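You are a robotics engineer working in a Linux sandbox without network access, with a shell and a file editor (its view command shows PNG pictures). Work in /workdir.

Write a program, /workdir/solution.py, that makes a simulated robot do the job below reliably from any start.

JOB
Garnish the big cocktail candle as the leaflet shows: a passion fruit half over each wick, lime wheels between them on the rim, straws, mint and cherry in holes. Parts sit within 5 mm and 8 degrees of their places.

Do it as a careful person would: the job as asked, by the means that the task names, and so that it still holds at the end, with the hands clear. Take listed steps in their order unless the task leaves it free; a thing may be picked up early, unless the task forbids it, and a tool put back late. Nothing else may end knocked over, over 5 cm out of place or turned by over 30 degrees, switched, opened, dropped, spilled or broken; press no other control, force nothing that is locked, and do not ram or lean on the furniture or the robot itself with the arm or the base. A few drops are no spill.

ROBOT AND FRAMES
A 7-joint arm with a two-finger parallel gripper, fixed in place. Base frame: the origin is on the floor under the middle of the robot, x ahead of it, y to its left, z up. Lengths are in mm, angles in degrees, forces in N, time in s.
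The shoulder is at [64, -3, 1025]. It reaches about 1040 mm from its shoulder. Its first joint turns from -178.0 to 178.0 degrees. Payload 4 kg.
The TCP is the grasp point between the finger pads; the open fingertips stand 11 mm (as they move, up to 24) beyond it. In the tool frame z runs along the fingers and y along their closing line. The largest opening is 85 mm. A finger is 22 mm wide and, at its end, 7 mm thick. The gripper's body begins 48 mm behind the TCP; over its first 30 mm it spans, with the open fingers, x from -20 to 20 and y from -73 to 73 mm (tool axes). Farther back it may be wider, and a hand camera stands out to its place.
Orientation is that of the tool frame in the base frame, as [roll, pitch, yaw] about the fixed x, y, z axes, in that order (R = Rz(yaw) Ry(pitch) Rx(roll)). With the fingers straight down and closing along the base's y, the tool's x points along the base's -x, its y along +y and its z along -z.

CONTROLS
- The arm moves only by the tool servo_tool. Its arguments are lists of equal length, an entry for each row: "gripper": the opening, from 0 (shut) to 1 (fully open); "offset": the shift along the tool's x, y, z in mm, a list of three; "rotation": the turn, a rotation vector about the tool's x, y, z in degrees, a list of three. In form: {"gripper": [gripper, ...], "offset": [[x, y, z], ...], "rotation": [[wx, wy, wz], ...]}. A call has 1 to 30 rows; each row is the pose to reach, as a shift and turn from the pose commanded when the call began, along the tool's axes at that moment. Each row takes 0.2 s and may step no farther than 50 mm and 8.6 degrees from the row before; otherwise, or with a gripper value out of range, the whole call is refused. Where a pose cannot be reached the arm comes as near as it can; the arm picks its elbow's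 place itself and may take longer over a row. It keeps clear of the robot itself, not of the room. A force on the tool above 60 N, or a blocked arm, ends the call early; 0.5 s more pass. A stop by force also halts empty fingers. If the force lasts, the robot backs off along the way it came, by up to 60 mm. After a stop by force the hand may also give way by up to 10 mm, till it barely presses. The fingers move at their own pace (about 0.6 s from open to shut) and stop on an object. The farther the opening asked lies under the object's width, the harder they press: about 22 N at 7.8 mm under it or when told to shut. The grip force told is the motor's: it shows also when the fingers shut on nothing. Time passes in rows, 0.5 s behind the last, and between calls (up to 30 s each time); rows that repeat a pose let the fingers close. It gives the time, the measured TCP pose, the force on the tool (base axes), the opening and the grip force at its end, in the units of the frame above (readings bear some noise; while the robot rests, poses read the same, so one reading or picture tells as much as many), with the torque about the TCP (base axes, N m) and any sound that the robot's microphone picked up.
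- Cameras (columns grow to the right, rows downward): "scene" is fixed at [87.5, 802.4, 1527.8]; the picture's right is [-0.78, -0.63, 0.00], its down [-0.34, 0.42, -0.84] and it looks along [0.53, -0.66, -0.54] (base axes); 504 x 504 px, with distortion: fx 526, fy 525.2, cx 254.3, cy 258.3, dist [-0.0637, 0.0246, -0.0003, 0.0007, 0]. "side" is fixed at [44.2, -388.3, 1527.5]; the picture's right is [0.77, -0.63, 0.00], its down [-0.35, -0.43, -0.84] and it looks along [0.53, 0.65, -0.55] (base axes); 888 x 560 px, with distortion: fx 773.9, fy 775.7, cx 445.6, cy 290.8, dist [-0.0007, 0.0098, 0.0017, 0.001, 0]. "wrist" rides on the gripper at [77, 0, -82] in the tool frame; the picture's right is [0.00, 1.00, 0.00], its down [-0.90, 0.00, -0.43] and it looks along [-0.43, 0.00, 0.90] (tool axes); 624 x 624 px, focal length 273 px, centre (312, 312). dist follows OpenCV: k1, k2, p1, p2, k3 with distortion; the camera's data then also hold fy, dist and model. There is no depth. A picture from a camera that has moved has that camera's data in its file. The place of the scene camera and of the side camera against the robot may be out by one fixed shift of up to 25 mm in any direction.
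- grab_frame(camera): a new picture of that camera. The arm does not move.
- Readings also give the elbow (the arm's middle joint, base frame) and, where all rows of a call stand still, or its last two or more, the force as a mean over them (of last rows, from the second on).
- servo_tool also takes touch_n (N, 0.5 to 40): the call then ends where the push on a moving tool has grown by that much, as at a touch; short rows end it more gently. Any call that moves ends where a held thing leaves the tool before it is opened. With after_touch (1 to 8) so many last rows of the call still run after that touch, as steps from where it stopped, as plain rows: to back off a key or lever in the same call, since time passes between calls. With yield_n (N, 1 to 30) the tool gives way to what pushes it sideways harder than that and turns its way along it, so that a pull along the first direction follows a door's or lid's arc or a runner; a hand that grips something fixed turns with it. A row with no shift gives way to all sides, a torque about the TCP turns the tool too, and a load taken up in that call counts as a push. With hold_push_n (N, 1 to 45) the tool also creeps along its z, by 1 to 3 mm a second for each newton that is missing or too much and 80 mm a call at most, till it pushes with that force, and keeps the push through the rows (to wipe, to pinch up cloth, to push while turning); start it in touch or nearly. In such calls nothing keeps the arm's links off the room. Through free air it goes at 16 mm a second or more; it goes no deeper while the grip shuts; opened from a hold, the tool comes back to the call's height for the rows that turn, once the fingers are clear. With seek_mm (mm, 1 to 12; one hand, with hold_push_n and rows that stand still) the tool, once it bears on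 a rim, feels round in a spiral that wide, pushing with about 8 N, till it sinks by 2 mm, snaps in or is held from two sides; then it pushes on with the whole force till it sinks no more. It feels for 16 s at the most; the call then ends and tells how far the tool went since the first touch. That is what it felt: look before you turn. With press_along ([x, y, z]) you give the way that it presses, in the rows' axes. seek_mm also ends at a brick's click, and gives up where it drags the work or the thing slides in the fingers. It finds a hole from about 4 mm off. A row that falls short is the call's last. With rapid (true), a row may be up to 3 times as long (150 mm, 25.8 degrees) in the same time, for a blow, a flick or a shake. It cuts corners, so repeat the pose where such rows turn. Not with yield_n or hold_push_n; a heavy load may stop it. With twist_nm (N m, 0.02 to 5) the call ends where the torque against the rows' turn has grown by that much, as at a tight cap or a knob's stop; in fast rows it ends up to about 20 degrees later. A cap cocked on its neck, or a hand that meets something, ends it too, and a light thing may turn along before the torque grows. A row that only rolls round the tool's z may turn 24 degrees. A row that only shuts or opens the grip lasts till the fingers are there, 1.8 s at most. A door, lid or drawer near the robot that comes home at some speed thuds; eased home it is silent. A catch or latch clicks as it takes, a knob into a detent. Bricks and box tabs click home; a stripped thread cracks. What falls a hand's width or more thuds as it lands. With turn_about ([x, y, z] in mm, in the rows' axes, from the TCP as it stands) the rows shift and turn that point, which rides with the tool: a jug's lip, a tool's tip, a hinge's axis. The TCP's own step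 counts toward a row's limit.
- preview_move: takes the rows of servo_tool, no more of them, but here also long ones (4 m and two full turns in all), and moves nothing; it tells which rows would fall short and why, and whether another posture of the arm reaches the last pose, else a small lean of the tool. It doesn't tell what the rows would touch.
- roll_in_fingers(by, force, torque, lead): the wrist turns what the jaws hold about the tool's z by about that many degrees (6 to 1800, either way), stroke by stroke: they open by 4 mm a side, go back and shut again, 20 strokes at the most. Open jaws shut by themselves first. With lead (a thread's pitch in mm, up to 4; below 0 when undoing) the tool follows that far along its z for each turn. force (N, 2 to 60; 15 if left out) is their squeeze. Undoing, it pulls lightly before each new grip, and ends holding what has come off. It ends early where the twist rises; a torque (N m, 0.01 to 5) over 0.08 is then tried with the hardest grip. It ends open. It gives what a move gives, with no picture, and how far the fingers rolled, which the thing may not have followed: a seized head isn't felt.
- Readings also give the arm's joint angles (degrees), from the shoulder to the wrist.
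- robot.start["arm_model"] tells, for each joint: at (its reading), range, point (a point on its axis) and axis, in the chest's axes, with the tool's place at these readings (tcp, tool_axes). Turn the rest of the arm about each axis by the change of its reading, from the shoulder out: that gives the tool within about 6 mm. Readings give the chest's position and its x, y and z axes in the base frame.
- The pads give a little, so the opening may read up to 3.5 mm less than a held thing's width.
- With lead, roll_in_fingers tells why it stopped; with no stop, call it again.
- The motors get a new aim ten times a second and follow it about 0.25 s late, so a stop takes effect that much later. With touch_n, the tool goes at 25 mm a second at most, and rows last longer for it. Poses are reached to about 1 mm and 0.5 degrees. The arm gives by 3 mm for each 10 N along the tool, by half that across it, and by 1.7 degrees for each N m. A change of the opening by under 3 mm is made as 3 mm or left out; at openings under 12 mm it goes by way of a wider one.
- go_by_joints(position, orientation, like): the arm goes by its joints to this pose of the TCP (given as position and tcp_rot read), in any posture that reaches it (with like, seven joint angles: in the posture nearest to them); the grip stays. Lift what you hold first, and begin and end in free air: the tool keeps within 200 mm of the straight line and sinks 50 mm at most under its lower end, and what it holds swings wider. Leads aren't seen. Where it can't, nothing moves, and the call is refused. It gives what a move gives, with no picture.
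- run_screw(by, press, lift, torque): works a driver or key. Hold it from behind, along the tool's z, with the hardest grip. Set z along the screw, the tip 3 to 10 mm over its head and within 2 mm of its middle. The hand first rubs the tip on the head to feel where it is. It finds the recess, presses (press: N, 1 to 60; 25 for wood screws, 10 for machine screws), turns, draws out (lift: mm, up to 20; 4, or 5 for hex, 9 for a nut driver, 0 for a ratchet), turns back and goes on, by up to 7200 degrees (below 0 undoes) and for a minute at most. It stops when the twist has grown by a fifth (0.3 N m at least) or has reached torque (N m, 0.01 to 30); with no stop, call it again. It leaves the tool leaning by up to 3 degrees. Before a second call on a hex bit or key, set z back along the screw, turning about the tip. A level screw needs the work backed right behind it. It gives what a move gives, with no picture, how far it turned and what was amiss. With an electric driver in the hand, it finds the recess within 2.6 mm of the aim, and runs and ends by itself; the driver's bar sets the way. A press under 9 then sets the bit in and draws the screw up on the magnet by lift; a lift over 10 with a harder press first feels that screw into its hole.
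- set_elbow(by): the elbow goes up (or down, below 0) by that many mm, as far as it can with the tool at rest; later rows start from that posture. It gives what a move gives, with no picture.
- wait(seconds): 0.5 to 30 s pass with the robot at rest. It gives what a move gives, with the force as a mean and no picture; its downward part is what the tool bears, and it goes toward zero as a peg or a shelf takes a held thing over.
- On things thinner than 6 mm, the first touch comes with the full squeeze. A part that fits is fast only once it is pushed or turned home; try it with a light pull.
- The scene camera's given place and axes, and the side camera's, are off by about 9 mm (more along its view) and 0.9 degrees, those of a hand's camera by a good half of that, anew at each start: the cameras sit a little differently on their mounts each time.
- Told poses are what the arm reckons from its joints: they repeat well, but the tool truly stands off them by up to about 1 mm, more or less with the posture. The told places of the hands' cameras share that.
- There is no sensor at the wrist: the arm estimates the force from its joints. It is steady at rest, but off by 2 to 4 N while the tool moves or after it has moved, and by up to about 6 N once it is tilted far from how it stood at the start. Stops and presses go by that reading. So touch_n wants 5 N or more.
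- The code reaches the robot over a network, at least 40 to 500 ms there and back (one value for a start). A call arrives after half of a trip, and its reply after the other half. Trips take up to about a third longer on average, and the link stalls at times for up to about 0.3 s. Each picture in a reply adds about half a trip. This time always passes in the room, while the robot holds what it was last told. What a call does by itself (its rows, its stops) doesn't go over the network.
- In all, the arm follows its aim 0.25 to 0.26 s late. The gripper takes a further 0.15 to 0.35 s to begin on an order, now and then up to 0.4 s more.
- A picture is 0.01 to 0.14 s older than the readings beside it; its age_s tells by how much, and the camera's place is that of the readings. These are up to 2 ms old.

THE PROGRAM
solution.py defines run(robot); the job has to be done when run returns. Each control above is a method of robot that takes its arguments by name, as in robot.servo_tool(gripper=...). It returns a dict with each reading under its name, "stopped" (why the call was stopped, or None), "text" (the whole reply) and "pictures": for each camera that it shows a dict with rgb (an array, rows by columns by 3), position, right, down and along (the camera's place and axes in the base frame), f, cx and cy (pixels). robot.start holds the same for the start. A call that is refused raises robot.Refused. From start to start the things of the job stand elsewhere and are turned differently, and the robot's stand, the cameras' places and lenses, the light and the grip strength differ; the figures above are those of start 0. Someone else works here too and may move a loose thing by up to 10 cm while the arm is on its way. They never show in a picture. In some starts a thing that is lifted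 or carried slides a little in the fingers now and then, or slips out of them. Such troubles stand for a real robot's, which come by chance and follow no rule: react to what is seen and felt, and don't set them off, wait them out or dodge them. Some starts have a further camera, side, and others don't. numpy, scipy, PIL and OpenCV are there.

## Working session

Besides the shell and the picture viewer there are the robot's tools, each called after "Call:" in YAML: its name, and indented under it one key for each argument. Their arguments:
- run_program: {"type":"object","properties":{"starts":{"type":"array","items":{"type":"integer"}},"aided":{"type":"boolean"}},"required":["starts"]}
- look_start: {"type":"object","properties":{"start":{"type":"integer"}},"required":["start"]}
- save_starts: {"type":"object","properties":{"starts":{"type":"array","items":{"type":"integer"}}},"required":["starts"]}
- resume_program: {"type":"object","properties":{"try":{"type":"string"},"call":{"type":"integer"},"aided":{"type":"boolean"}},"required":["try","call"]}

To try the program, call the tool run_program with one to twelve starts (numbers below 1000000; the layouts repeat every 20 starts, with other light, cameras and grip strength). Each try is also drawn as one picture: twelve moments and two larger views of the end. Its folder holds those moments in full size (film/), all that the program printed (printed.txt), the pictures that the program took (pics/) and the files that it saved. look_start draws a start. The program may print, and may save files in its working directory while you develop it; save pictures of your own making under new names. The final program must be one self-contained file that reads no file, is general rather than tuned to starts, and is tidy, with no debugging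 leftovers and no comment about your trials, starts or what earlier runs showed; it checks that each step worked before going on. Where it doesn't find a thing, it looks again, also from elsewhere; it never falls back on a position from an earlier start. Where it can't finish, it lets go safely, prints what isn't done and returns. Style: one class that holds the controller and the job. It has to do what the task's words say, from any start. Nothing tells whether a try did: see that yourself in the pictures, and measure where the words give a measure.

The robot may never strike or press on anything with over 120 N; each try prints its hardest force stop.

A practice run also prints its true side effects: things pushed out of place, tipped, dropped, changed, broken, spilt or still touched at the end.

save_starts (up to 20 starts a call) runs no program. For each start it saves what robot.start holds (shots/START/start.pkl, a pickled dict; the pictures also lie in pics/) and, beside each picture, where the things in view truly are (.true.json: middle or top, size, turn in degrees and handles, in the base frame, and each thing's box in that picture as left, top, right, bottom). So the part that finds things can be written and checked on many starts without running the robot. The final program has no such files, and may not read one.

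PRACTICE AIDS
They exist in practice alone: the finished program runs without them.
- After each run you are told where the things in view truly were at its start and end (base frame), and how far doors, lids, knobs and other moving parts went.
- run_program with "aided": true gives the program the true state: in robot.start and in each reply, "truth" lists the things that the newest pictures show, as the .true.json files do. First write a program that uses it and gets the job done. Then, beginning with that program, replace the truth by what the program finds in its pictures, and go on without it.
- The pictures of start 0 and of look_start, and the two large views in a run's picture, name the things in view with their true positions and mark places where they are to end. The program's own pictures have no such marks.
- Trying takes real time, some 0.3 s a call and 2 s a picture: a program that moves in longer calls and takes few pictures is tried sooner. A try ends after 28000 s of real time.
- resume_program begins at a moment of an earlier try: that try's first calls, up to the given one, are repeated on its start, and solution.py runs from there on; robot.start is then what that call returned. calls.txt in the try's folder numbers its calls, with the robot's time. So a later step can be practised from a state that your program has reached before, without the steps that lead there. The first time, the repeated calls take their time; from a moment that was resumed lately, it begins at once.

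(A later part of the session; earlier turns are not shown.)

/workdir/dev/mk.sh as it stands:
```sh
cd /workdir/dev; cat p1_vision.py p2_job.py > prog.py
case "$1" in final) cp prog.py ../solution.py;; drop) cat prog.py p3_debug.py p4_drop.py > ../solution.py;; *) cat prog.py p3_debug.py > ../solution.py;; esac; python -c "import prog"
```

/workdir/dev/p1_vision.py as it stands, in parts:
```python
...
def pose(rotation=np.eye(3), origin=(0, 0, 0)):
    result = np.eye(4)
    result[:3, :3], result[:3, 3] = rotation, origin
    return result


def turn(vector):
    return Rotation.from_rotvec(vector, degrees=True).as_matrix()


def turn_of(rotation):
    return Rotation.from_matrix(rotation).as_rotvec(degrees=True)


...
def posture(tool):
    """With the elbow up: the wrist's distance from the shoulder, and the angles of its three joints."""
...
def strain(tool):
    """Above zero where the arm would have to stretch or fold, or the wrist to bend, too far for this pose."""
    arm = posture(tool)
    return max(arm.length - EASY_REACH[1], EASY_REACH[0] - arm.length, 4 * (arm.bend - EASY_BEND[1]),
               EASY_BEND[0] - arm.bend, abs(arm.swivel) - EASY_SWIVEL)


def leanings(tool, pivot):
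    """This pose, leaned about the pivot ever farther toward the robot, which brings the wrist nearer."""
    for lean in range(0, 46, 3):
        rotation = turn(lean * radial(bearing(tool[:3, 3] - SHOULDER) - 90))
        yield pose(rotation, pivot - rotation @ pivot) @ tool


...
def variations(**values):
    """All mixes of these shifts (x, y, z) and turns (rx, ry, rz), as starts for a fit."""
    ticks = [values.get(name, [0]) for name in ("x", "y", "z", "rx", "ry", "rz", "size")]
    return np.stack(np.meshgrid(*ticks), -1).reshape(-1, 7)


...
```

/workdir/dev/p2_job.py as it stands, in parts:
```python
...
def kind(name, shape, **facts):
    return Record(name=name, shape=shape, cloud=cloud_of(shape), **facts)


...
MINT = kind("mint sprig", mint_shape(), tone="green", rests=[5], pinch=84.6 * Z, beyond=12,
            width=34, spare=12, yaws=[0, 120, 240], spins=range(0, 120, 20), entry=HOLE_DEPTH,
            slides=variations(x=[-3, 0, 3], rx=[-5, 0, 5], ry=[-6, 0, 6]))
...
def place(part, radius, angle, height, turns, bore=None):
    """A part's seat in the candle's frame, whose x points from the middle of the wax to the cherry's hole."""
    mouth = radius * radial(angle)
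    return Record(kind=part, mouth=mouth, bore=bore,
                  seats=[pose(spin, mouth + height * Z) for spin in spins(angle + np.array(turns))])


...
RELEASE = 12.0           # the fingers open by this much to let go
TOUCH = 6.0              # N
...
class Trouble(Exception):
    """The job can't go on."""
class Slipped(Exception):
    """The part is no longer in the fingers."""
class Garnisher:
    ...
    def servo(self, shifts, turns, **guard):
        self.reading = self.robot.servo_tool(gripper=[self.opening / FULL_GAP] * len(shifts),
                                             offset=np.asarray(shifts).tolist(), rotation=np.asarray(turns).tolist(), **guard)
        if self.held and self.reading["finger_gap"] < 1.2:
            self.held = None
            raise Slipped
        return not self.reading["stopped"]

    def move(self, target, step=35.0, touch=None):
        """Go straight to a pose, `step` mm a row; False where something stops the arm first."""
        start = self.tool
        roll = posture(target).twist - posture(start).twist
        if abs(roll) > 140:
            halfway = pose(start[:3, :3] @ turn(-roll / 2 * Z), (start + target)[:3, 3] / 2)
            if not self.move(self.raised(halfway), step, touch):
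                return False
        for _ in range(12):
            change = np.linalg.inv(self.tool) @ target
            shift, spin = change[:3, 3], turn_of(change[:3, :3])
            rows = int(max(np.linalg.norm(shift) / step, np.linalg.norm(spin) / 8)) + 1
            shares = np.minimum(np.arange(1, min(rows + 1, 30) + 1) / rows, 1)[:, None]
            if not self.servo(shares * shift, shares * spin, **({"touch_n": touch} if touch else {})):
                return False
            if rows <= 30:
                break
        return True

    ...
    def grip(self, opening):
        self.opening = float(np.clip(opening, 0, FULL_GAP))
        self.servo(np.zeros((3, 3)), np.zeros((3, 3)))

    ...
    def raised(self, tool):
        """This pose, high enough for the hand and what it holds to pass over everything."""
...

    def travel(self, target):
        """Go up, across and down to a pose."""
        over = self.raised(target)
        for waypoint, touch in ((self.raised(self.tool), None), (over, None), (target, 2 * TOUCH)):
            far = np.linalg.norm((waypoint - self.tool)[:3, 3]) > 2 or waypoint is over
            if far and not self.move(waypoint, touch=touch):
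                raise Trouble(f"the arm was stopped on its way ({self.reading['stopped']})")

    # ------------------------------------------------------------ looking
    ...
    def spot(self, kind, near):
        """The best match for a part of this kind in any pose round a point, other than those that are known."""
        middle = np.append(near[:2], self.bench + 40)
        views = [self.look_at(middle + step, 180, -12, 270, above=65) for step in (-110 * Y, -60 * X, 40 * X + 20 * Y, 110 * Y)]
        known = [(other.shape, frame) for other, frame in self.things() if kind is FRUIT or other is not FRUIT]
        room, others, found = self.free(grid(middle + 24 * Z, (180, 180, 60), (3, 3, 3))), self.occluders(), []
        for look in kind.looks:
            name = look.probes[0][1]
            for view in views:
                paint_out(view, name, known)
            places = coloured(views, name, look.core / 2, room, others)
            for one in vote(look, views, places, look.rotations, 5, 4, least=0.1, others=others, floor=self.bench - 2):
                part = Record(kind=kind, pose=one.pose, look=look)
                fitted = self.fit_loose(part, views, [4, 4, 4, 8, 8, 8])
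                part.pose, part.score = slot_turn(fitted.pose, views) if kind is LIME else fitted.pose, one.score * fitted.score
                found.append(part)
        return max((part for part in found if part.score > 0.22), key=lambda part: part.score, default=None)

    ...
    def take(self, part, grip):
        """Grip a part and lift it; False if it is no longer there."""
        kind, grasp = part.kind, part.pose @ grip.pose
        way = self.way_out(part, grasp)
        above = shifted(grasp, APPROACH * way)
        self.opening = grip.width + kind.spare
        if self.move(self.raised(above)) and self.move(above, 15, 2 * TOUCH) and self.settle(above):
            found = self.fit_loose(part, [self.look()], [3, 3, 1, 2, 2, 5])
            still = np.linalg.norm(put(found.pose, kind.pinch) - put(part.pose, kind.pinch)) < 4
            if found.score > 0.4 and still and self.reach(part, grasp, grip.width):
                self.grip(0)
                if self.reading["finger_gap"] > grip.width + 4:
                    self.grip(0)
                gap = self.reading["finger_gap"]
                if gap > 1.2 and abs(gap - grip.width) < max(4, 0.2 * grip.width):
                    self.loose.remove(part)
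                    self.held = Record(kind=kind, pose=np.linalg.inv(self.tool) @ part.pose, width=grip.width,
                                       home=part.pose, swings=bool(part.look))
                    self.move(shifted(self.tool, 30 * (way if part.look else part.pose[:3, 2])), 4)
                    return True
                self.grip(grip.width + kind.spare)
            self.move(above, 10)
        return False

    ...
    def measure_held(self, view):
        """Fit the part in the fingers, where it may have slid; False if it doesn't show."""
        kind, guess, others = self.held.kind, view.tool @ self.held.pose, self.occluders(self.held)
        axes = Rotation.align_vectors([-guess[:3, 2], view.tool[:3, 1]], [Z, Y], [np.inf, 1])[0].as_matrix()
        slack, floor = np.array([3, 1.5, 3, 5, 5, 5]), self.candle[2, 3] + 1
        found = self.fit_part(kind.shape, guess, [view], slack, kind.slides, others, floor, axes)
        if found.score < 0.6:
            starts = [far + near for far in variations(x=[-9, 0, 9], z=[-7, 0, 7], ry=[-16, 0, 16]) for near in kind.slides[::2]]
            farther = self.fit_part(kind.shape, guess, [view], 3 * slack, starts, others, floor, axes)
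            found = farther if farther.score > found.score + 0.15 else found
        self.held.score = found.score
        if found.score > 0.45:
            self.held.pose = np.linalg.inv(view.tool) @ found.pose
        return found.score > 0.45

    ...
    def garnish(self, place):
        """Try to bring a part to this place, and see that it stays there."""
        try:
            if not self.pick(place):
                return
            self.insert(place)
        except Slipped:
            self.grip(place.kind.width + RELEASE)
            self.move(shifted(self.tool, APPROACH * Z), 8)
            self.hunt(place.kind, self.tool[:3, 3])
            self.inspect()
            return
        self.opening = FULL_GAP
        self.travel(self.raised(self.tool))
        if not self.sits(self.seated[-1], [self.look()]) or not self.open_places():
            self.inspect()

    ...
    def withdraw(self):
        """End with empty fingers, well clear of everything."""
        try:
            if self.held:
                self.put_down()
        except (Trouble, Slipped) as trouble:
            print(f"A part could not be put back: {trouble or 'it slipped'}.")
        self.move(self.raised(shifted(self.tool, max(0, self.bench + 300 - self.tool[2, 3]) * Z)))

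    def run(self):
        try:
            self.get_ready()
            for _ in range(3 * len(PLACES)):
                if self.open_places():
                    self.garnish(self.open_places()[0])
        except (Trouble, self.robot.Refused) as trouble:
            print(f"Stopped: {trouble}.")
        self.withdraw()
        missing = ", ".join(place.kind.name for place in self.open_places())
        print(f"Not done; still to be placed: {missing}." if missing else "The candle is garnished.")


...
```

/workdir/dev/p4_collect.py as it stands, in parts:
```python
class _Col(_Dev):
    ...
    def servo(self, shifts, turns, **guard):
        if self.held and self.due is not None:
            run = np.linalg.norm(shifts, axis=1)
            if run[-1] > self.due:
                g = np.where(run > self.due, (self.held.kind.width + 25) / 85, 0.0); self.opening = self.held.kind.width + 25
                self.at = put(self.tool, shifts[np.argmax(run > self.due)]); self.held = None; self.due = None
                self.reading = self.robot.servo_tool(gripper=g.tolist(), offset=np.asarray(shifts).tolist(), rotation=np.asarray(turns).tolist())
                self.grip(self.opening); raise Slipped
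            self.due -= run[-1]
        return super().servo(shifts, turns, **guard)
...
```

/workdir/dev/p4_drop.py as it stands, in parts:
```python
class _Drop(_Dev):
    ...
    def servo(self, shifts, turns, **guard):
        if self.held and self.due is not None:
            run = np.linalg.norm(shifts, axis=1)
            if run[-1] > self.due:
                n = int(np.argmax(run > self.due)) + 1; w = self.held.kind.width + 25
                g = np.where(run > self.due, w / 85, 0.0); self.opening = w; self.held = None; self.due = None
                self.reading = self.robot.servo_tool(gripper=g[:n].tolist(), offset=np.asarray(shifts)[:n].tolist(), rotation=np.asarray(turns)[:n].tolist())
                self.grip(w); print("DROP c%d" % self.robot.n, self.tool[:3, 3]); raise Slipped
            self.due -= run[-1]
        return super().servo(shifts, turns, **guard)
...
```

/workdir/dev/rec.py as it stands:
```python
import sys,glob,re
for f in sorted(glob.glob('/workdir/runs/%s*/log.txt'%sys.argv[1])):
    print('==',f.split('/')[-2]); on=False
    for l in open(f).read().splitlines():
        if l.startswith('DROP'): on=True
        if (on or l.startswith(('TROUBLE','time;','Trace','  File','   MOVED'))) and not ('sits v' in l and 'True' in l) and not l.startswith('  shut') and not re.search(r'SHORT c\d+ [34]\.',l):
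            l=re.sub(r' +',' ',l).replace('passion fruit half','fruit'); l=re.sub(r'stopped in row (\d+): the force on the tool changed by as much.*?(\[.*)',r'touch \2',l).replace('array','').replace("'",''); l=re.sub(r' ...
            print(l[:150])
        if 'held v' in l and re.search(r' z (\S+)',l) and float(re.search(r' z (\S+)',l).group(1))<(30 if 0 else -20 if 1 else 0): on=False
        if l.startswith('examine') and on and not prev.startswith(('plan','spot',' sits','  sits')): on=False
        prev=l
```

```bash
cd /workdir/dev && python rec.py 014 | cut -c1-170 | head -150
```

```text
== 014_start40
 MOVED v3 big cocktail candle ([511.0, 178.0, 956.0], -96.0) [494.0, 105.0, 956.0] -96.0
TROUBLE 2 the arm was stopped on its way (stopped in row 4: the held thing left the tool; the commanded pose is now the measured one)
DROP c193 [ 532.9 238.6 1094.7]
spot v52 1s lime wheel (0.58, err [1.4 1.5 1.6] tilt 86.4/90, ([505.4, 219.5, 904.6]))
plan 2s cost 14 (rest, 48, yaw 235 lean 20, ([ 1.7, 19.1, 2.1]))
examine v57 c214 t=301 lime wheel 0.68 err [-0.5 -0.4 -0.9] tilt 89.0/90 yaw 233 tilt 0
 stop[225] t=320 touch [501.6 215.6 919.6] [-1.1 -0.1 1.2] 64.3
 take True 0.92 48.0 [-5.9, 41.5, -57.5, 83.4, 35.0, 74.6, -0.8] 0 66 28
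spot v62 1s lime wheel (0.85, err [-0.4 -0.1 1.4] tilt 87.6/90, ([532.6, 432.9, 912.4]))
plan 2s cost 44 (direct, 48, yaw 152 lean 60, ([ 0. , 15.8, 11.3]))
examine v64 c249 t=359 lime wheel 0.90 err [ 0.1 -0. 1.5] tilt 87.6/90 yaw 152 tilt 60
 take True 0.81 48.0 [61.3, 53.9, -13.8, 68.4, 70.3, 85.1, -125.3] -61 79 -122
 held v66 0.91 err [0.3 0. 1.4] tilt 1.8/3 z 113.1 yaw 24 lean 28 gap 48.0
 held v67 0.85 err [-0.9 0.3 1.1] tilt 1.0/3 z 64.9 yaw 22 lean 30 gap 48.0
 held v68 0.82 err [-0.9 0.1 2. ] tilt 0.6/3 z 55.1 yaw 22 lean 31 gap 48.0
 held v69 0.71 err [-1.3 0.2 1.6] tilt 0.4/3 z 26.7 yaw 22 lean 31 gap 48.0
examine v72 c296 t=424 lime wheel 0.92 err [ 0.4 0.1 -0.3] tilt 0.3/0 yaw 95 tilt 8
 take True 0.98 6.7 [26.3, 31.3, -14.1, 75.2, 0.6, 70.0, -124.1] 7 71 -118
 held v74 0.98 err [ 0.4 -1.1 -0.8] tilt 0.2/1 z 83.2 yaw 54 lean 8 gap 6.7
 held v75 0.98 err [ 0.2 -0.4 1.4] tilt 0.3/1 z 64.0 yaw 54 lean 8 gap 6.7
 held v76 0.99 err [-0.5 -0.2 1.6] tilt 0.4/1 z 54.9 yaw 54 lean 8 gap 6.7
 held v77 1.00 err [-0.5 -0.8 1.3] tilt 0.4/1 z 26.2 yaw 54 lean 8 gap 6.7
examine v80 c338 t=480 mint sprig 0.90 err [ 0.6 2.7 -1.3] tilt 3.1/3 yaw 269 tilt 3
 take True 0.90 34.3 [-32.3, 24.1, -46.7, 86.9, 20.7, 75.4, 72.7] -3 72 89
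 held v82 0.84 err [ 3.1 -0.4 -0.5] tilt 4.9/5 z 66.6 yaw 114 lean 0 gap 34.1
 track v82 True [-0.5 0.6]
 held v83 0.79 err [ 4. -0.2 -0.3] tilt 1.2/2 z 16.3 yaw 112 lean 4 gap 34.1
 held v84 0.76 err [ 4. -0.5 -1. ] tilt 0.5/1 z 15.9 yaw 112 lean 5 gap 34.1
 held v85 0.74 err [ 3.8 -0.7 -0.6] tilt 0.4/0 z 6.5 yaw 112 lean 5 gap 34.1
DROP c375 [ 498.8 95.8 1076.4]
spot v89 4s mint sprig (0.60, err [-1.1 -3.1 0.7] tilt 68.6/69, ([ 450.7, 151.5, 1006.4]))
spot v93 4s mint sprig (0.62, err [-0.9 -3.2 0.7] tilt 69.2/69, ([ 450.8, 151.4, 1006.2]))
plan 6s cost 56 (rest, 32, yaw 312 lean 1, ([-8.6, 14.8, 90.5]))
examine v98 c404 t=574 mint sprig 0.85 err [-1.2 -2.9 1.3] tilt 68.9/69 yaw 311 tilt 1
 stop[415] t=589 touch [ 446.6 156.5 1025.2] [-0.3 -0.2 1. ] 44.4
 take False 0.85 43.9 [-24.4, 36.2, -81.4, 84.9, 35.2, 88.9, 76.0] 1 79 110
spot v103 4s mint sprig (0.61, err [-0.5 -2.5 1.6] tilt 69.1/69, ([ 451.3, 151.3, 1007.1]))
plan 6s cost 47 (rest, 32, yaw 138 lean 1, ([-8.6, 14.8, 90.5]))
examine v105 c433 t=621 mint sprig 0.89 err [-0.4 -2.6 1.4] tilt 68.6/69 yaw 138 tilt 2
 take False 0.88 43.9 [-12.6, 25.1, -53.5, 82.7, 20.0, 84.9, -83.0] -1 82 -64
spot v110 4s mint sprig (0.63, err [-0.9 -2.8 0.4] tilt 68.7/69, ([ 452.5, 150.5, 1007.1]))
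plan 6s cost 41 (rest, 32, yaw 135 lean 15, ([-8.7, 15.1, 93. ]))
examine v112 c462 t=666 mint sprig 0.86 err [-1.1 -2.6 0.4] tilt 68.5/69 yaw 135 tilt 15
 take True 0.87 24.0 [-21.0, 30.6, -56.8, 79.1, 10.5, 86.9, -78.3] 13 87 -56
 stop[482] t=699 touch [491.3 432.7 966.3] [-1.1 -0.2 0. ] 24.0
spot v117 3s mint sprig (0.63, err [ 0.8 -1.8 2.4] tilt 96.3/96, ([503.5, 436.3, 923.2]))
plan 1s cost 16 (direct, 32, yaw 179 lean 45, ([-3.2, 12.1, 91.4]))
examine v119 c497 t=718 mint sprig 0.83 err [ 1.2 -1.8 2.9] tilt 96.2/96 yaw 180 tilt 45
 take True 0.84 31.9 [44.1, 39.7, -33.7, 89.8, 74.4, 66.4, -108.6] -57 51 -100
 held v121 0.75 err [ 3.7 1.6 -3.4] tilt 3.2/2 z 89.4 yaw 279 lean 51 gap 31.9
 held v122 0.75 err [ 4.5 2.1 -3.9] tilt 0.5/1 z 15.6 yaw 280 lean 54 gap 31.9
 held v123 0.74 err [ 4.1 2.4 -4.2] tilt 0.4/2 z 6.0 yaw 281 lean 54 gap 31.9
 stop[532] t=769 touch [ 495.6 115.9 1067.8] [-0.8 0. 4.6] 31.9
 held v124 0.76 err [ 3.9 2.4 -4.2] tilt 0.2/2 z -0.6 yaw 281 lean 54 gap 31.9
 held v125 0.74 err [ 4.2 1.7 -4.1] tilt 0.2/2 z 90.0 yaw 281 lean 54 gap 31.9
 held v126 0.74 err [ 5.2 2.1 -4.4] tilt 0.2/2 z 16.4 yaw 281 lean 54 gap 31.9
 held v127 0.73 err [ 4.7 2.1 -4. ] tilt 0.2/2 z 5.6 yaw 281 lean 54 gap 31.9
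 stop[552] t=793 touch [ 494.6 115.5 1067.8] [-0.9 -0.1 4.8] 31.9
 held v128 0.75 err [ 4.2 2.2 -4.7] tilt 0.2/2 z -0.6 yaw 281 lean 54 gap 31.9
 held v129 0.74 err [ 4.5 2.2 -4.5] tilt 0.5/2 z 90.0 yaw 281 lean 54 gap 31.9
 held v130 0.73 err [ 5. 2.2 -4.6] tilt 0.1/2 z 15.6 yaw 281 lean 54 gap 31.9
 held v131 0.73 err [ 5. 2. -4.] tilt 0.4/2 z 6.2 yaw 281 lean 54 gap 31.9
 stop[572] t=817 touch [ 494.5 116.8 1067.7] [-1.2 -0.1 5. ] 31.9
 held v132 0.76 err [ 3.8 2.1 -4. ] tilt 0.2/2 z -0.7 yaw 281 lean 54 gap 31.9
 held v133 0.67 err [ 4.5 2.4 -4.8] tilt 2.8/5 z 89.3 yaw 281 lean 54 gap 31.9
 held v134 0.70 err [ 2.6 2. -1.8] tilt 4.6/3 z 15.2 yaw 278 lean 53 gap 31.9
 held v135 0.68 err [ 2.1 2.2 -0.8] tilt 0.3/2 z 16.1 yaw 276 lean 48 gap 31.9
 held v136 0.65 err [ 3.7 2.2 -2.1] tilt 2.8/3 z 5.9 yaw 275 lean 47 gap 31.9
 stop[598] t=846 touch [ 495.5 113.8 1070. ] [-0.1 0.1 3.8] 31.9
 held v137 0.69 err [ 3.2 1.6 -2.9] tilt 0.6/0 z -0.5 yaw 276 lean 50 gap 31.9
 held v138 0.68 err [ 1.6 1.6 -1. ] tilt 2.8/0 z 90.5 yaw 276 lean 50 gap 31.9
 held v139 0.66 err [ 1.9 2.2 -0.5] tilt 0.1/3 z 16.0 yaw 275 lean 47 gap 31.9
 held v140 0.63 err [ 3.7 2. -3.3] tilt 2.9/3 z 5.6 yaw 275 lean 47 gap 31.9
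 held v141 0.63 err [ 3.5 2.3 -3.2] tilt 0.4/0 z -28.5 yaw 276 lean 50 gap 31.9
DROP c643 [ 454.5 110.2 1143.4]
spot v149 2s cherry pick (0.44, err [-2.1 -1.9 4.8] tilt 74.3/62, ([404.3, 219.3, 908.8]))
spot v153 2s cherry pick (0.25, err [ 0. 0.3 -0.4] tilt 62.9/62, ([404.3, 219.3, 909. ]))
plan 7s cost 4 (rest, 20.4, yaw 178 lean 15, ([-12.8, 0. , 72.2]))
examine v158 c672 t=951 cherry pick 0.91 err [ 0.5 0.5 -1.8] tilt 62.1/62 yaw 178 tilt 16
 stop[683] t=969 touch [400.9 219.4 925.6] [-1.4 0.8 1.3] 32.9
 take True 0.94 20.4 [13.2, 13.8, -32.3, 113.5, 25.5, 45.9, -62.5] -15 43 -52
spot v163 2s cherry pick (0.58, err [ 0.5 0.5 -3.7] tilt 78.1/83, ([517.5, 453.1, 917.4]))
plan 4s cost 17 (rest, 20.4, yaw 122 lean 0, ([-18.6, -0. , 73.4]))
examine v165 c707 t=1017 cherry pick 0.74 err [-0. 0.3 -2.7] tilt 78.9/83 yaw 121 tilt 1
 take True 0.72 20.4 [39.0, 53.7, -20.0, 38.2, 16.4, 90.4, -110.5] -0 90 -104
spot v170 2s cherry pick (0.45, err [ 1.1 -1.7 -5.1] tilt 76.3/83, ([517.5, 412.3, 916.8]))
plan 3s cost 51 (direct, 20.4, yaw 57 lean 30, ([-18.6, -0. , 77.6]))
examine v172 c742 t=1081 cherry pick 0.79 err [ 0.4 -0.4 -6. ] tilt 74.9/83 yaw 60 tilt 29
 take True 0.92 19.9 [27.1, 29.6, -14.4, 90.7, -5.3, 33.8, -155.0] 19 35 -145
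 held v174 0.91 err [2.4 0.2 4.1] tilt 1.3/8 z 108.3 yaw 173 lean 46 gap 19.9
 held v175 0.89 err [0. 0.5 1.8] tilt 5.9/6 z 16.5 yaw 173 lean 48 gap 19.9
 held v176 0.97 err [0.1 0.3 0.7] tilt 0.6/0 z 16.1 yaw 173 lean 54 gap 19.9
 held v177 0.96 err [ 0. -0. 0.7] tilt 0.1/0 z 6.1 yaw 173 lean 54 gap 19.9
 held v178 0.94 err [-0.2 0.2 1.7] tilt 0.2/0 z -28.7 yaw 173 lean 54 gap 19.9
DROP c808 [ 580. -113.8 1137.9]
spot v186 1s straw (0.62, err [ 1.3 -3.9 -1.2] tilt 89.5/90, ([569.3, -64.9, 932.8]))
spot v190 1s straw (0.63, err [ 0.8 -2.5 -1.1] tilt 89.6/90, ([568.8, -63.5, 932.9]))
plan 1s cost 25 (direct, 8, yaw 288 lean 30, ([-11.9, -20.6, 103.3]))
examine v195 c838 t=1214 straw 0.79 err [ 0. -0.2 -0.4] tilt 90.3/90 yaw 287 tilt 30
 take True 0.86 7.7 [-40.9, 65.3, -73.9, 43.6, 33.1, 108.5, 98.7] 20 106 127
 held v197 0.87 err [ 1.3 -0.6 0.8] tilt 0.2/179 z 107.9 yaw 43 lean 61 gap 7.7
 held v198 0.88 err [ 1. -0.5 0.9] tilt 0.6/179 z 16.1 yaw 43 lean 61 gap 7.7
 track v198 True [0.7 0.7]
 held v199 0.88 err [ 1.4 -0.3 0.2] tilt 0.3/180 z 5.2 yaw 43 lean 60 gap 7.7
 held v200 0.88 err [ 1.8 0.1 -0.1] tilt 1.8/179 z -29.1 yaw 43 lean 60 gap 7.7
time; dropped [2, 4, 6, 7, 8] skipped [2] tries [1, 1, 1, 1, 3, 1, 5, 4, 2, 1]
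== 014_start43
DROP c81 [ 495.8 131.6 1063.1]
spot v26 3s fruit (0.84, err [ 0.6 0.6 -1.2] tilt 178.9/180, ([505.6, 158.6, 910.3]))
plan 27s cost 9 (rest, 40.5, yaw 285 lean 15, ([ 0.5, 1.8, -4.1]))
examine v31 c102 t=180 fruit 0.98 err [ 0.2 0.3 -0.9] tilt 178.9/180 yaw 285 tilt 15
 stop[113] t=199 touch [506.4 156.5 922.3] [-1.5 -0.6 0.3] 54.5
 take True 0.89 40.9 [3.2, 35.6, -42.5, 86.2, 37.6, 77.2, 51.7] -16 69 70
spot v36 1s fruit (0.97, err [ 0. -0.1 -1.1] tilt 179.0/180, ([479. , 324.9, 918.4]))
plan 16s cost 27 (rest, 40.5, yaw 301 lean 45, ([-3.9, -6.7, -3.4]))
 SHORT c134 88.2 [ 535.2 367.5 1049.2] strain -4 twist 73 [57.0, 51.2, 22.2, 21.7, 0.4, 117.6, 7.2]
 SHORT c135 82.8 [ 535.2 367.5 1049.2] strain -4 twist 73 [57.1, 51.7, 22.1, 21.8, 1.7, 117.7, 11.1]
examine v38 c138 t=259 fruit 0.91 err [ 0.2 -0.6 -0.4] tilt 177.6/180 yaw 301 tilt 47
DROP c343 [ 538.2 233.5 1094.6]
spot v80 1s lime wheel (0.53, err [ 0.1 0.3 -0.7] tilt 4.0/0, ([541.1, 234.3, 936.3]))
examine v85 c364 t=590 lime wheel 0.94 err [ 0.2 -0.3 -2.6] tilt 4.0/0 yaw 270 tilt 12
 take True 0.97 7.3 [40.4, 32.6, 37.4, 78.6, -32.2, 75.5, 90.5] 12 70 75
 held v87 0.88 err [-1. 0.2 1.9] tilt 0.4/4 z 89.6 yaw 51 lean 8 gap 7.3
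 held v88 0.88 err [-1.3 1.1 2.2] tilt 0.2/4 z 65.3 yaw 49 lean 8 gap 7.3
 held v89 0.86 err [-0.5 0.6 2.1] tilt 0.6/3 z 54.4 yaw 49 lean 9 gap 7.3
 held v90 0.88 err [-1.1 0.8 1.7] tilt 0.5/4 z 25.8 yaw 49 lean 8 gap 7.3
examine v93 c406 t=650 mint sprig 0.90 err [ 0.3 3.1 -2.2] tilt 3.1/3 yaw 27 tilt 3
 take True 0.90 34.3 [37.6, 33.3, 92.2, 97.8, -34.3, 81.4, -94.4] -1 69 -134
DROP c421 [ 459.1 -31.9 1139.6]
spot v98 4s mint sprig (0.70, err [0.6 2. 1.6] tilt 136.4/136, ([468.9, -22.7, 996.2]))
plan 11s cost 16 (rest, 3.2, yaw 272 lean 30, ([-12.5, 0. , 6.3]))
examine v103 c442 t=716 mint sprig 0.81 err [0.5 1.6 2.2] tilt 136.1/136 yaw 272 tilt 30
 take True 0.79 3.6 [36.6, 16.3, 32.7, 89.2, 21.3, 79.7, 82.8] -29 84 74
 stop[462] t=754 touch [521.6 300.9 934.1] [-0.9 -0.7 -0.3] 3.6
spot v108 2s mint sprig (0.68, err [ 0.3 -2.4 -0.6] tilt 82.5/83, ([452.4, 319.3, 918.2]))
plan 1s cost 25 (direct, 32, yaw 163 lean 60, ([ -6.7, 6.7, 101.3]))
examine v110 c478 t=778 mint sprig 0.85 err [ 0.2 -2.6 2. ] tilt 82.8/83 yaw 164 tilt 61
 take False 0.76 43.9 [96.0, 38.6, 32.7, 107.1, 53.9, 54.1, -120.1] -67 70 -130
spot v115 2s mint sprig (0.62, err [-0.5 -2.3 -0.6] tilt 82.3/83, ([457.7, 309.3, 918.3]))
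plan 1s cost 24 (direct, 32, yaw 139 lean 60, ([ -6.4, 6.4, 101.2]))
examine v117 c508 t=821 mint sprig 0.85 err [ 0.1 -3.4 -0.6] tilt 82.8/83 yaw 139 tilt 61
 stop[519] t=840 touch [443.3 324.4 931.7] [-1.5 -1.8 0.3] 43.9
 take False 0.85 43.6 [96.2, 55.6, 51.6, 83.3, 20.2, 70.7, -100.7] -52 89 -126
spot v122 2s mint sprig (0.62, err [-0.9 -1.6 -1.3] tilt 81.7/83, ([459.6, 303. , 917.9]))
plan 1s cost 23 (direct, 32, yaw 130 lean 60, ([-6.1, 6.1, 96. ]))
examine v124 c538 t=865 mint sprig 0.85 err [-0.7 -2.3 0.8] tilt 82.8/83 yaw 130 tilt 61
 SHORT c554 5.4 [450.4 315.3 961.1] strain -46 twist -127 [93.7, 62.2, 58.5, 76.1, 10.1, 77.5, -97.0]
 take True 0.84 32.7 [93.7, 62.2, 58.5, 76.1, 10.1, 77.5, -97.0] -49 95 -127
 MOVED v126 fruit board ([480.0, 279.0, 917.0], -90.0) [478.0, 274.0, 917.0] -90.0
```

View /workdir/start0/pics/000_side.png

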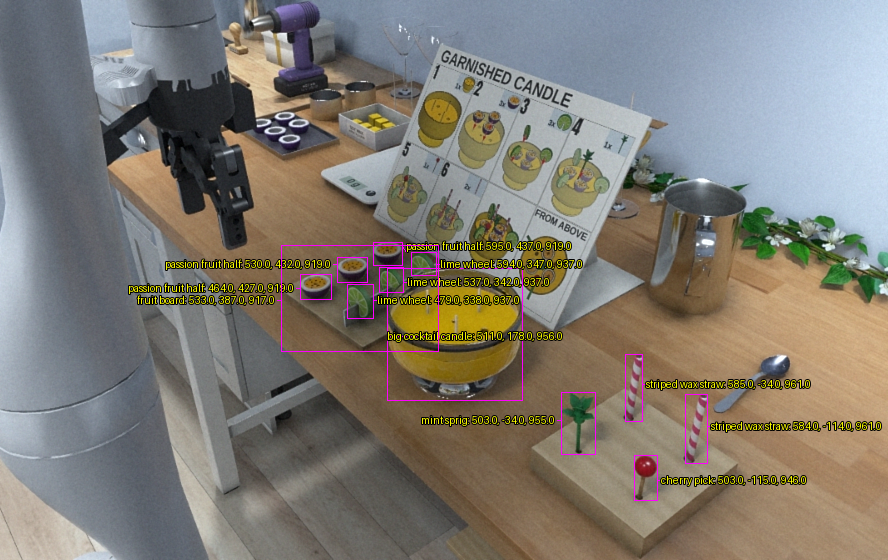

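```bash
cd /workdir/dev && cp p1_vision.py p1_v3.py && cp p2_job.py p2_v3.py && python - <<'EOF'
import re
def sub(f, a, b, n=1):
    s = open(f).read()
    assert s.count(a) == n, (a, s.count(a))
    open(f, 'w').write(s.replace(a, b))
J, V = 'p2_job.py', 'p1_vision.py'
sub(J, '''        if self.held and self.reading["finger_gap"] < 1.2:
            self.held = None
            raise Slipped
''', '''        if self.held and (self.reading["finger_gap"] < 1.2 or "left the tool" in (self.reading["stopped"] or "")):
            self.opening, self.held = self.held.width + RELEASE, None
            raise Slipped("it slipped out of the fingers")
''')
sub(J, '''        start = self.tool
        roll = posture(target).twist - posture(start).twist
        if abs(roll) > 140:
            halfway = pose(start[:3, :3] @ turn(-roll / 2 * Z), (start + target)[:3, 3] / 2)
            if not self.move(self.raised(halfway), step, touch):
                return False
''', '')
sub(J, '''    def travel(self, target):
        """Go up, across and down to a pose."""
        over = self.raised(target)
        for waypoint, touch in ((self.raised(self.tool), None), (over, None), (target, 2 * TOUCH)):
            far = np.linalg.norm((waypoint - self.tool)[:3, 3]) > 2 or waypoint is over
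            if far and not self.move(waypoint, touch=touch):
                raise Trouble(f"the arm was stopped on its way ({self.reading['stopped']})")
''', '''    def route(self, start, end, splits=2):
        """Waypoints from one raised pose to another, split where the straight way would overtax the arm."""
        middle = halfway(start, end)
        if splits and (abs(posture(start).twist - posture(end).twist) > 140 or strain(middle) > 3):
            middle = self.raised(middle)
            return self.route(start, middle, splits - 1) + self.route(middle, end, splits - 1)
        return [end]

    def go(self, target, touch=None):
        change = np.linalg.inv(self.tool) @ target
        far = np.linalg.norm(change[:3, 3]) > 2 or np.linalg.norm(turn_of(change[:3, :3])) > 1
        if far and not self.move(target, touch=touch):
            raise Trouble(f"the arm was stopped on its way ({self.reading['stopped']})")

    def travel(self, target):
        """Go up, across and down to a pose, with the elbow high."""
        self.go(self.raised(self.tool))
        if abs(self.reading["joint angles"][2]) > 50:
            self.reading = self.robot.set_elbow(by=300)
        for waypoint in self.route(self.tool, self.raised(target)):
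            self.go(waypoint)
        self.go(target, 2 * TOUCH)
''')
sub(V, '''def leanings(tool, pivot):''', '''def halfway(start, end):
    """The pose between two others, the way round that the wrist's last joint allows."""
    roll = posture(start).twist - posture(end).twist
    lean = turn_of(end[:3, :3] @ (start[:3, :3] @ turn(roll * Z)).T)
    return pose(turn(lean / 2) @ start[:3, :3] @ turn(roll / 2 * Z), (start + end)[:3, 3] / 2)


def leanings(tool, pivot):''')
sub(J, '''            self.grip(place.kind.width + RELEASE)
''', '''            self.grip(self.opening)
''')
sub(J, '''{trouble or 'it slipped'}''', '''{trouble}''')
sub(J, '''(-110 * Y, -60 * X, 40 * X + 20 * Y, 110 * Y)''', '''(-110 * Y, -90 * X, 70 * X, 110 * Y)''')
sub(J, '''                if gap > 1.2 and abs(gap - grip.width) < max(4, 0.2 * grip.width):
''', '''                if gap > 1.2 and -(0.4 if part.look else 0.2) * grip.width - 2 < gap - grip.width < max(4, 0.2 * grip.width):
''')
sub(J, '''pose=np.linalg.inv(self.tool) @ part.pose, width=grip.width,''', '''pose=np.linalg.inv(self.tool) @ part.pose, width=gap,''')
sub(J, '''            starts = [far + near for far in variations(x=[-9, 0, 9], z=[-7, 0, 7], ry=[-16, 0, 16]) for near in kind.slides[::2]]
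''', '''            slides = variations(x=[-9, 0, 9], z=[-7, 0, 7], ry=[-16, 0, 16], rz=[-40, 0, 40] if kind is MINT else [0])
            starts = [far + near for far in slides for near in kind.slides[::5 if kind is MINT else 2]]
''')
EOF
sed -i 's/self.opening = w; self.held = None; self.due = None/self.opening = w; self.held = None; self.due = None/' p4_drop.py
sh mk.sh drop; grep -n "slack" p2_job.py | head -20
```

```text
399:    def fit_part(self, shape, guess, views, slack, starts, others, floor, axes):
401:            slack = np.append(slack[:5], 400)
402:        return fit(shape, guess, views, slack, starts, others, floor, axes)
404:    def fit_loose(self, part, views, slack, shifts=(0,)):
407:        return self.fit_part(part.look or part.kind.shape, part.pose, views, slack, variations(x=shifts, y=shifts, rz=turns),
638:        slack, floor = np.array([3, 1.5, 3, 5, 5, 5]), self.candle[2, 3] + 1
639:        found = self.fit_part(kind.shape, guess, [view], slack, kind.slides, others, floor, axes)
643:            farther = self.fit_part(kind.shape, guess, [view], 3 * slack, starts, others, floor, axes)
```

```bash
cd /workdir/dev && python - <<'EOF'
f='p2_job.py'; s=open(f).read()
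a='''        if far and not self.move(target, touch=touch):
'''
b='''        if (far or self.opening > self.reading["finger_gap"] + 3) and not self.move(target, touch=touch):
'''
assert s.count(a)==1; open(f,'w').write(s.replace(a,b))
EOF
sh mk.sh drop
```

```text
(no output)
```

Call:
run_program:
  starts: [41,45,48,52]
  aided: true

```text
start 41: the program ran to its end; ended at 1529 s after 1085 calls; force stops 0; side effects: none; picture: runs/015_start41/film.png
truly, at the start (base frame, mm): big cocktail candle middle [622.0, -46.0, 956.0], turned -91.0 degrees; passion fruit half middle [554.0, 288.0, 919.0], turned -51.0 degrees; passion fruit half middle [632.0, 277.0, 919.0], turned -87.0 degrees; passion fruit half middle [702.0, 299.0, 919.0], turned 23.0 degrees; lime wheel middle [578.0, 184.0, 937.0], turned -87.0 degrees; lime wheel middle [636.0, 188.0, 937.0], turned -87.0 degrees; lime wheel middle [694.0, 191.0, 937.0], turned -87.0 degrees; striped wax straw middle [666.0, -206.0, 961.0], turned -100.0 degrees; striped wax straw middle [652.0, -285.0, 961.0], turned -100.0 degrees; cherry pick middle [572.0, -272.0, 946.0], turned -100.0 degrees; mint sprig middle [585.0, -193.0, 955.0], turned -100.0 degrees; pick board middle [620.0, -238.0, 915.0], turned -100.0 degrees
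truly, at the end (base frame, mm): big cocktail candle middle [613.0, -15.0, 956.0], turned -92.0 degrees; passion fruit half middle [596.0, 16.0, 989.0], turned -85.0 degrees; passion fruit half middle [648.0, -15.0, 989.0], turned -109.0 degrees; passion fruit half middle [593.0, -46.0, 989.0], turned 57.0 degrees; lime wheel middle [652.0, 51.0, 1005.0], turned -118.0 degrees; lime wheel middle [633.0, -62.0, 981.0], turned 125.0 degrees; lime wheel middle [535.0, -14.0, 1005.0], turned 174.0 degrees; striped wax straw middle [699.0, -57.0, 904.0], turned -50.0 degrees; striped wax straw middle [652.0, -284.0, 961.0], turned -30.0 degrees; cherry pick middle [572.0, -13.0, 990.0], turned 126.0 degrees; mint sprig middle [656.0, -151.0, 907.0], turned 93.0 degrees; pick board middle [620.0, -238.0, 915.0], turned -100.0 degrees; fruit board middle [636.0, 227.0, 917.0], turned -89.0 degrees; garnish leaflet middle [860.0, 215.0, 1033.0], turned -90.0 degrees; steel pouring jug middle [959.0, -66.0, 978.0], turned 38.0 degrees
truly, parts that move: kitchen scale tare button slides from 0 (shut) to 2 (open) mm: -0 at the start, -0 to -0 on the way, -0 at the end
time; dropped [1, 4, 6, 7, 9] skipped [4, 6, 8, 9] tries [1, 4, 2, 5, 4, 1, 4, 3, 1, 2]
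time 1528.9 calls 1085 pictures 293

start 45: the program ran to its end; ended at 1883 s after 1264 calls; force stops 0; side effects: none; picture: runs/015_start45/film.png
truly, at the start (base frame, mm): big cocktail candle middle [646.0, 28.0, 956.0], turned -91.0 degrees; passion fruit half middle [562.0, 340.0, 919.0], turned 8.0 degrees; passion fruit half middle [632.0, 329.0, 919.0], turned -90.0 degrees; passion fruit half middle [698.0, 329.0, 919.0], turned -90.0 degrees; lime wheel middle [574.0, 238.0, 937.0], turned -90.0 degrees; lime wheel middle [632.0, 239.0, 937.0], turned -90.0 degrees; lime wheel middle [690.0, 239.0, 937.0], turned -90.0 degrees; striped wax straw middle [668.0, -153.0, 961.0], turned -100.0 degrees; striped wax straw middle [654.0, -232.0, 961.0], turned -100.0 degrees; cherry pick middle [574.0, -219.0, 946.0], turned -100.0 degrees; mint sprig middle [588.0, -140.0, 955.0], turned -100.0 degrees; pick board middle [622.0, -185.0, 915.0], turned -100.0 degrees
truly, at the end (base frame, mm): big cocktail candle middle [613.0, -34.0, 956.0], turned -92.0 degrees; passion fruit half middle [596.0, -3.0, 989.0], turned -83.0 degrees; passion fruit half middle [594.0, -65.0, 989.0], turned -32.0 degrees; passion fruit half middle [648.0, -35.0, 989.0], turned 173.0 degrees; lime wheel middle [642.0, 91.0, 903.0], turned 167.0 degrees; lime wheel middle [535.0, -32.0, 1005.0], turned -2.0 degrees; lime wheel middle [649.0, -102.0, 1005.0], turned 117.0 degrees; striped wax straw middle [634.0, -1.0, 1005.0], turned -106.0 degrees; striped wax straw middle [631.0, -70.0, 1005.0], turned -104.0 degrees; cherry pick middle [636.0, 328.0, 915.0], turned 25.0 degrees; mint sprig middle [611.0, -31.0, 998.0], turned 119.0 degrees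; pick board middle [622.0, -185.0, 915.0], turned -100.0 degrees; waxy teaspoon middle [871.0, -175.0, 907.0], turned -1.0 degrees; steel pouring jug middle [959.0, -16.0, 978.0], turned 38.0 degrees; fruit board middle [645.0, 288.0, 917.0], turned -93.0 degrees; garnish leaflet middle [860.0, 265.0, 1033.0], turned -90.0 degrees
truly, parts that move: kitchen scale tare button slides from 0 (shut) to 2 (open) mm: -0 at the start, -0 to -0 on the way, -0 at the end
A part could not be put back: the arm was stopped on its way (stopped in row 3: the force on the tool changed by as much as was asked; the commanded pose now lies on the row's line, as far along as the tool got).
time; dropped [1, 5, 6, 7, 8] skipped [5, 7, 8] tries [1, 3, 1, 1, 1, 2, 5, 4, 2, 1]
time 1883.1 calls 1264 pictures 285

start 48: the program ran to its end; ended at 906 s after 590 calls; force stops 0; side effects: none; picture: runs/015_start48/film.png
truly, at the start (base frame, mm): big cocktail candle middle [500.0, -51.0, 956.0], turned -90.0 degrees; passion fruit half middle [399.0, 234.0, 919.0], turned -146.0 degrees; passion fruit half middle [481.0, 225.0, 919.0], turned -90.0 degrees; passion fruit half middle [559.0, 219.0, 919.0], turned -59.0 degrees; lime wheel middle [424.0, 135.0, 937.0], turned -90.0 degrees; lime wheel middle [482.0, 135.0, 937.0], turned -90.0 degrees; lime wheel middle [540.0, 135.0, 937.0], turned -90.0 degrees; striped wax straw middle [520.0, -251.0, 961.0], turned -96.0 degrees; striped wax straw middle [512.0, -331.0, 961.0], turned -96.0 degrees; cherry pick middle [430.0, -324.0, 946.0], turned -96.0 degrees; mint sprig middle [438.0, -244.0, 955.0], turned -96.0 degrees; fruit board middle [482.0, 180.0, 917.0], turned -90.0 degrees; garnish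 leaflet middle [710.0, 165.0, 1033.0], turned -90.0 degrees
truly, at the end (base frame, mm): big cocktail candle middle [500.0, -51.0, 956.0], turned -90.0 degrees; passion fruit half middle [482.0, -82.0, 989.0], turned -107.0 degrees; passion fruit half middle [481.0, -19.0, 989.0], turned -168.0 degrees; passion fruit half middle [536.0, -51.0, 989.0], turned -165.0 degrees; lime wheel middle [539.0, -118.0, 1005.0], turned -59.0 degrees; lime wheel middle [422.0, -51.0, 1005.0], turned -1.0 degrees; lime wheel middle [538.0, 17.0, 1005.0], turned 62.0 degrees; striped wax straw middle [519.0, -85.0, 1005.0], turned -84.0 degrees; striped wax straw middle [510.0, -194.0, 925.0], turned 54.0 degrees; cherry pick middle [460.0, -68.0, 985.0], turned 169.0 degrees; mint sprig middle [485.0, -194.0, 907.0], turned 87.0 degrees; fruit board middle [482.0, 180.0, 917.0], turned -90.0 degrees; garnish leaflet middle [710.0, 165.0, 1033.0], turned -90.0 degrees; kitchen scale tare button middle [644.0, 425.0, 919.0], slid to -0.0 (shut 0.0, open 2.0)
truly, parts that move: kitchen scale tare button slides from 0 (shut) to 2 (open) mm: -0 at the start, -0 to -0 on the way, -0 at the end
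time; dropped [1, 4, 6, 7, 8] skipped [6, 7, 9] tries [1, 2, 1, 1, 2, 1, 2, 2, 2, 8]
time 905.4 calls 590 pictures 163

start 52: the program ran to its end; ended at 1192 s after 728 calls; force stops 0; side effects: none; picture: runs/015_start52/film.png
truly, at the start (base frame, mm): big cocktail candle middle [576.0, -16.0, 956.0], turned 71.0 degrees; passion fruit half middle [514.0, 275.0, 919.0], turned -90.0 degrees; passion fruit half middle [580.0, 275.0, 919.0], turned -90.0 degrees; passion fruit half middle [646.0, 275.0, 919.0], turned -90.0 degrees; lime wheel middle [522.0, 185.0, 937.0], turned -90.0 degrees; lime wheel middle [580.0, 185.0, 937.0], turned -90.0 degrees; lime wheel middle [638.0, 185.0, 937.0], turned -90.0 degrees; striped wax straw middle [593.0, -175.0, 961.0], turned -84.0 degrees; striped wax straw middle [601.0, -254.0, 961.0], turned -84.0 degrees; cherry pick middle [520.0, -264.0, 946.0], turned -84.0 degrees; mint sprig middle [512.0, -184.0, 955.0], turned -84.0 degrees; pick board middle [557.0, -219.0, 915.0], turned -84.0 degrees
truly, at the end (base frame, mm): big cocktail candle middle [576.0, -16.0, 956.0], turned 71.0 degrees; passion fruit half middle [542.0, -4.0, 989.0], turned 153.0 degrees; passion fruit half middle [604.0, 7.0, 989.0], turned 132.0 degrees; passion fruit half middle [584.0, -52.0, 989.0], turned 11.0 degrees; lime wheel middle [518.0, -66.0, 1005.0], turned 42.0 degrees; lime wheel middle [651.0, -41.0, 1005.0], turned 162.0 degrees; lime wheel middle [561.0, 60.0, 1005.0], turned 101.0 degrees; striped wax straw middle [547.0, -42.0, 1005.0], turned -55.0 degrees; striped wax straw middle [578.0, 32.0, 997.0], turned 15.0 degrees; cherry pick middle [509.0, -391.0, 907.0], turned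 -47.0 degrees; mint sprig middle [530.0, -116.0, 911.0], turned 7.0 degrees; pick board middle [557.0, -219.0, 915.0], turned -84.0 degrees; fruit board middle [580.0, 230.0, 917.0], turned -90.0 degrees; garnish leaflet middle [822.0, 215.0, 1033.0], turned -90.0 degrees; steel pouring jug middle [909.0, -66.0, 978.0], turned 38.0 degrees; waxy teaspoon middle [821.0, -225.0, 907.0], turned -1.0 degrees
truly, parts that move: kitchen scale tare button slides from 0 (shut) to 2 (open) mm: -0 at the start, -0 to -0 on the way, -0 at the end
time; dropped [0, 4, 6, 7, 8] skipped [0, 6, 7, 8] tries [2, 1, 2, 1, 1, 1, 2, 2, 2, 1]
time 1191.7 calls 728 pictures 163
```

```bash
cd /workdir/dev && for s in 48 52; do echo == $s; grep -nE "^(DROP|spot|plan|TROUBLE|  take False|survey|   SHORT|Trace)" ../runs/015_start$s/log.txt | sed 's/passion fruit half/fruit/; s/array//g; s/  */ /g' | cut -c1-140; done
```

```text
== 48
2:survey v12 2.2s pa 0.88 [399 233] | pa 0.86 [559 218] | pa 0.86 [481 224] | li 0.93 [481 134] | li 0.84 [423 134] | li 0.81 [539 135] | mi
13:DROP c79 [ 559.1 220.1 1031.5]
14:spot v26 1s fruit ('0.82', 'err [ 0.1 -0.7 -0. ] tilt 0.2/0', ([560.2, 219.4, 927.5]))
42:DROP c228 [ 453. 69.5 1095.2]
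43:spot v58 1s lime wheel ('0.55', 'err [ 0.2 -0.1 0.3] tilt 0.6/0', ([456.2, 65.9, 924.3]))
48:plan 0s cost 5 ('direct', 7, 'yaw 273 lean 1', ([ 0.1, -0. , 32.1]))
68:DROP c353 [ 447.2 -196. 1138.7]
69:spot v84 2s mint sprig ('0.61', 'err [-1.4 -2.7 1.6] tilt 83.2/83', ([ 512.9, -196.9, 912.1]))
70:spot v88 2s mint sprig ('0.61', 'err [-1.4 -2.9 0.7] tilt 82.1/83', ([ 512.8, -197. , 911.8]))
77:plan 8s cost 120 None
78:TROUBLE 6 a mint sprig has fallen where the hand can't get at it
82:DROP c400 [ 459.3 -50.3 1126. ]
83:spot v98 3s cherry pick ('0.61', 'err [ 0.7 -0.3 -2.2] tilt 78.8/83', ([455.4, -96.8, 988.5]))
90:plan 21s cost 120 None
91:TROUBLE 7 a cherry pick has fallen where the hand can't get at it
95:DROP c438 [ 513.2 -269.4 1151.8]
96:spot v108 2s straw ('0.45', 'err [-48.2 106.3 51.5] tilt 34.8/113', ([461.8, -87.7, 976.5]))
97:spot v112 2s straw None
112:survey v127 1.4s st 0.34 [ 509 -180] leaflet [621.5 -50.6] [([613.5, -45. ])]
114:survey v133 1.5s st 0.39 [ 509 -194] leaflet [621.5 -50.6] [([613.5, -45. ])]
116:survey v139 1.5s st 0.36 [ 508 -180] leaflet [621.5 -50.6] [([613.5, -45. ])]
118:survey v145 1.5s st 0.38 [ 510 -192] leaflet [621.5 -50.6] [([613.5, -45. ])]
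120:survey v151 1.5s st 0.36 [ 510 -194] leaflet [621.5 -50.6] [([613.5, -45. ])]
122:survey v157 1.4s st 0.37 [ 510 -193] leaflet [621.5 -50.6] [([613.5, -45. ])]
124:survey v163 1.5s st 0.40 [ 510 -192] leaflet [621.5 -50.6] [([613.5, -45. ])]
125:TROUBLE 9 too many tries
== 52
2:survey v12 2.4s pa 0.88 [579 275] | pa 0.87 [645 275] | pa 0.86 [513 275] | li 0.88 [579 185] | li 0.83 [638 185] | li 0.81 [521 185] | mi
7:DROP c47 [ 604.5 8.5 1055.3]
8:spot v20 3s fruit None
37:TROUBLE 0 the fruit did not go into its place
46:survey v55 2.0s pa 0.88 [645 275] | li 0.89 [579 185] | li 0.88 [638 185] | li 0.86 [521 185] | mi 0.67 [ 513 -183] | ch 0.82 [ 520 -266]
53: SHORT c250 3.1 [ 584.2 -52.8 1037.8] strain -59 twist 106 [-16.7, 33.0, -21.2, 65.5, 12.0, 84.1, 98.4]
84:DROP c396 [ 520.7 -173.2 1139.7]
85:spot v93 2s mint sprig ('0.57', 'err [-0.6 0.6 -5.1] tilt 81.6/83', ([ 504. , -129.8, 910.2]))
92:plan 8s cost 120 None
93:TROUBLE 6 a mint sprig has fallen where the hand can't get at it
97:DROP c434 [ 527.7 -242.8 1124.2]
98:spot v103 2s cherry pick ('0.49', 'err [ 0.4 0.5 -1.2] tilt 81.9/83', ([ 512.3, -356.4, 909.9]))
99:spot v107 2s cherry pick ('0.50', 'err [ 0.8 0.5 -1.7] tilt 81.4/83', ([ 512.5, -356.4, 909.7]))
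106:plan 1s cost 17 ('direct', 20.4, 'yaw 85 lean 30', ([-12.4, 0. , 87.1]))
149:TROUBLE 7 the cherry pick did not go into its place
154:DROP c660 [ 571.9 -10.3 1150.2]
155:spot v149 2s straw ('0.51', 'err [-0.1 1.4 0.3] tilt 71.7/71', ([577.9, 33.4, 997.3]))
162:plan 24s cost 120 None
163:TROUBLE 8 a straw has fallen where the hand can't get at it
```

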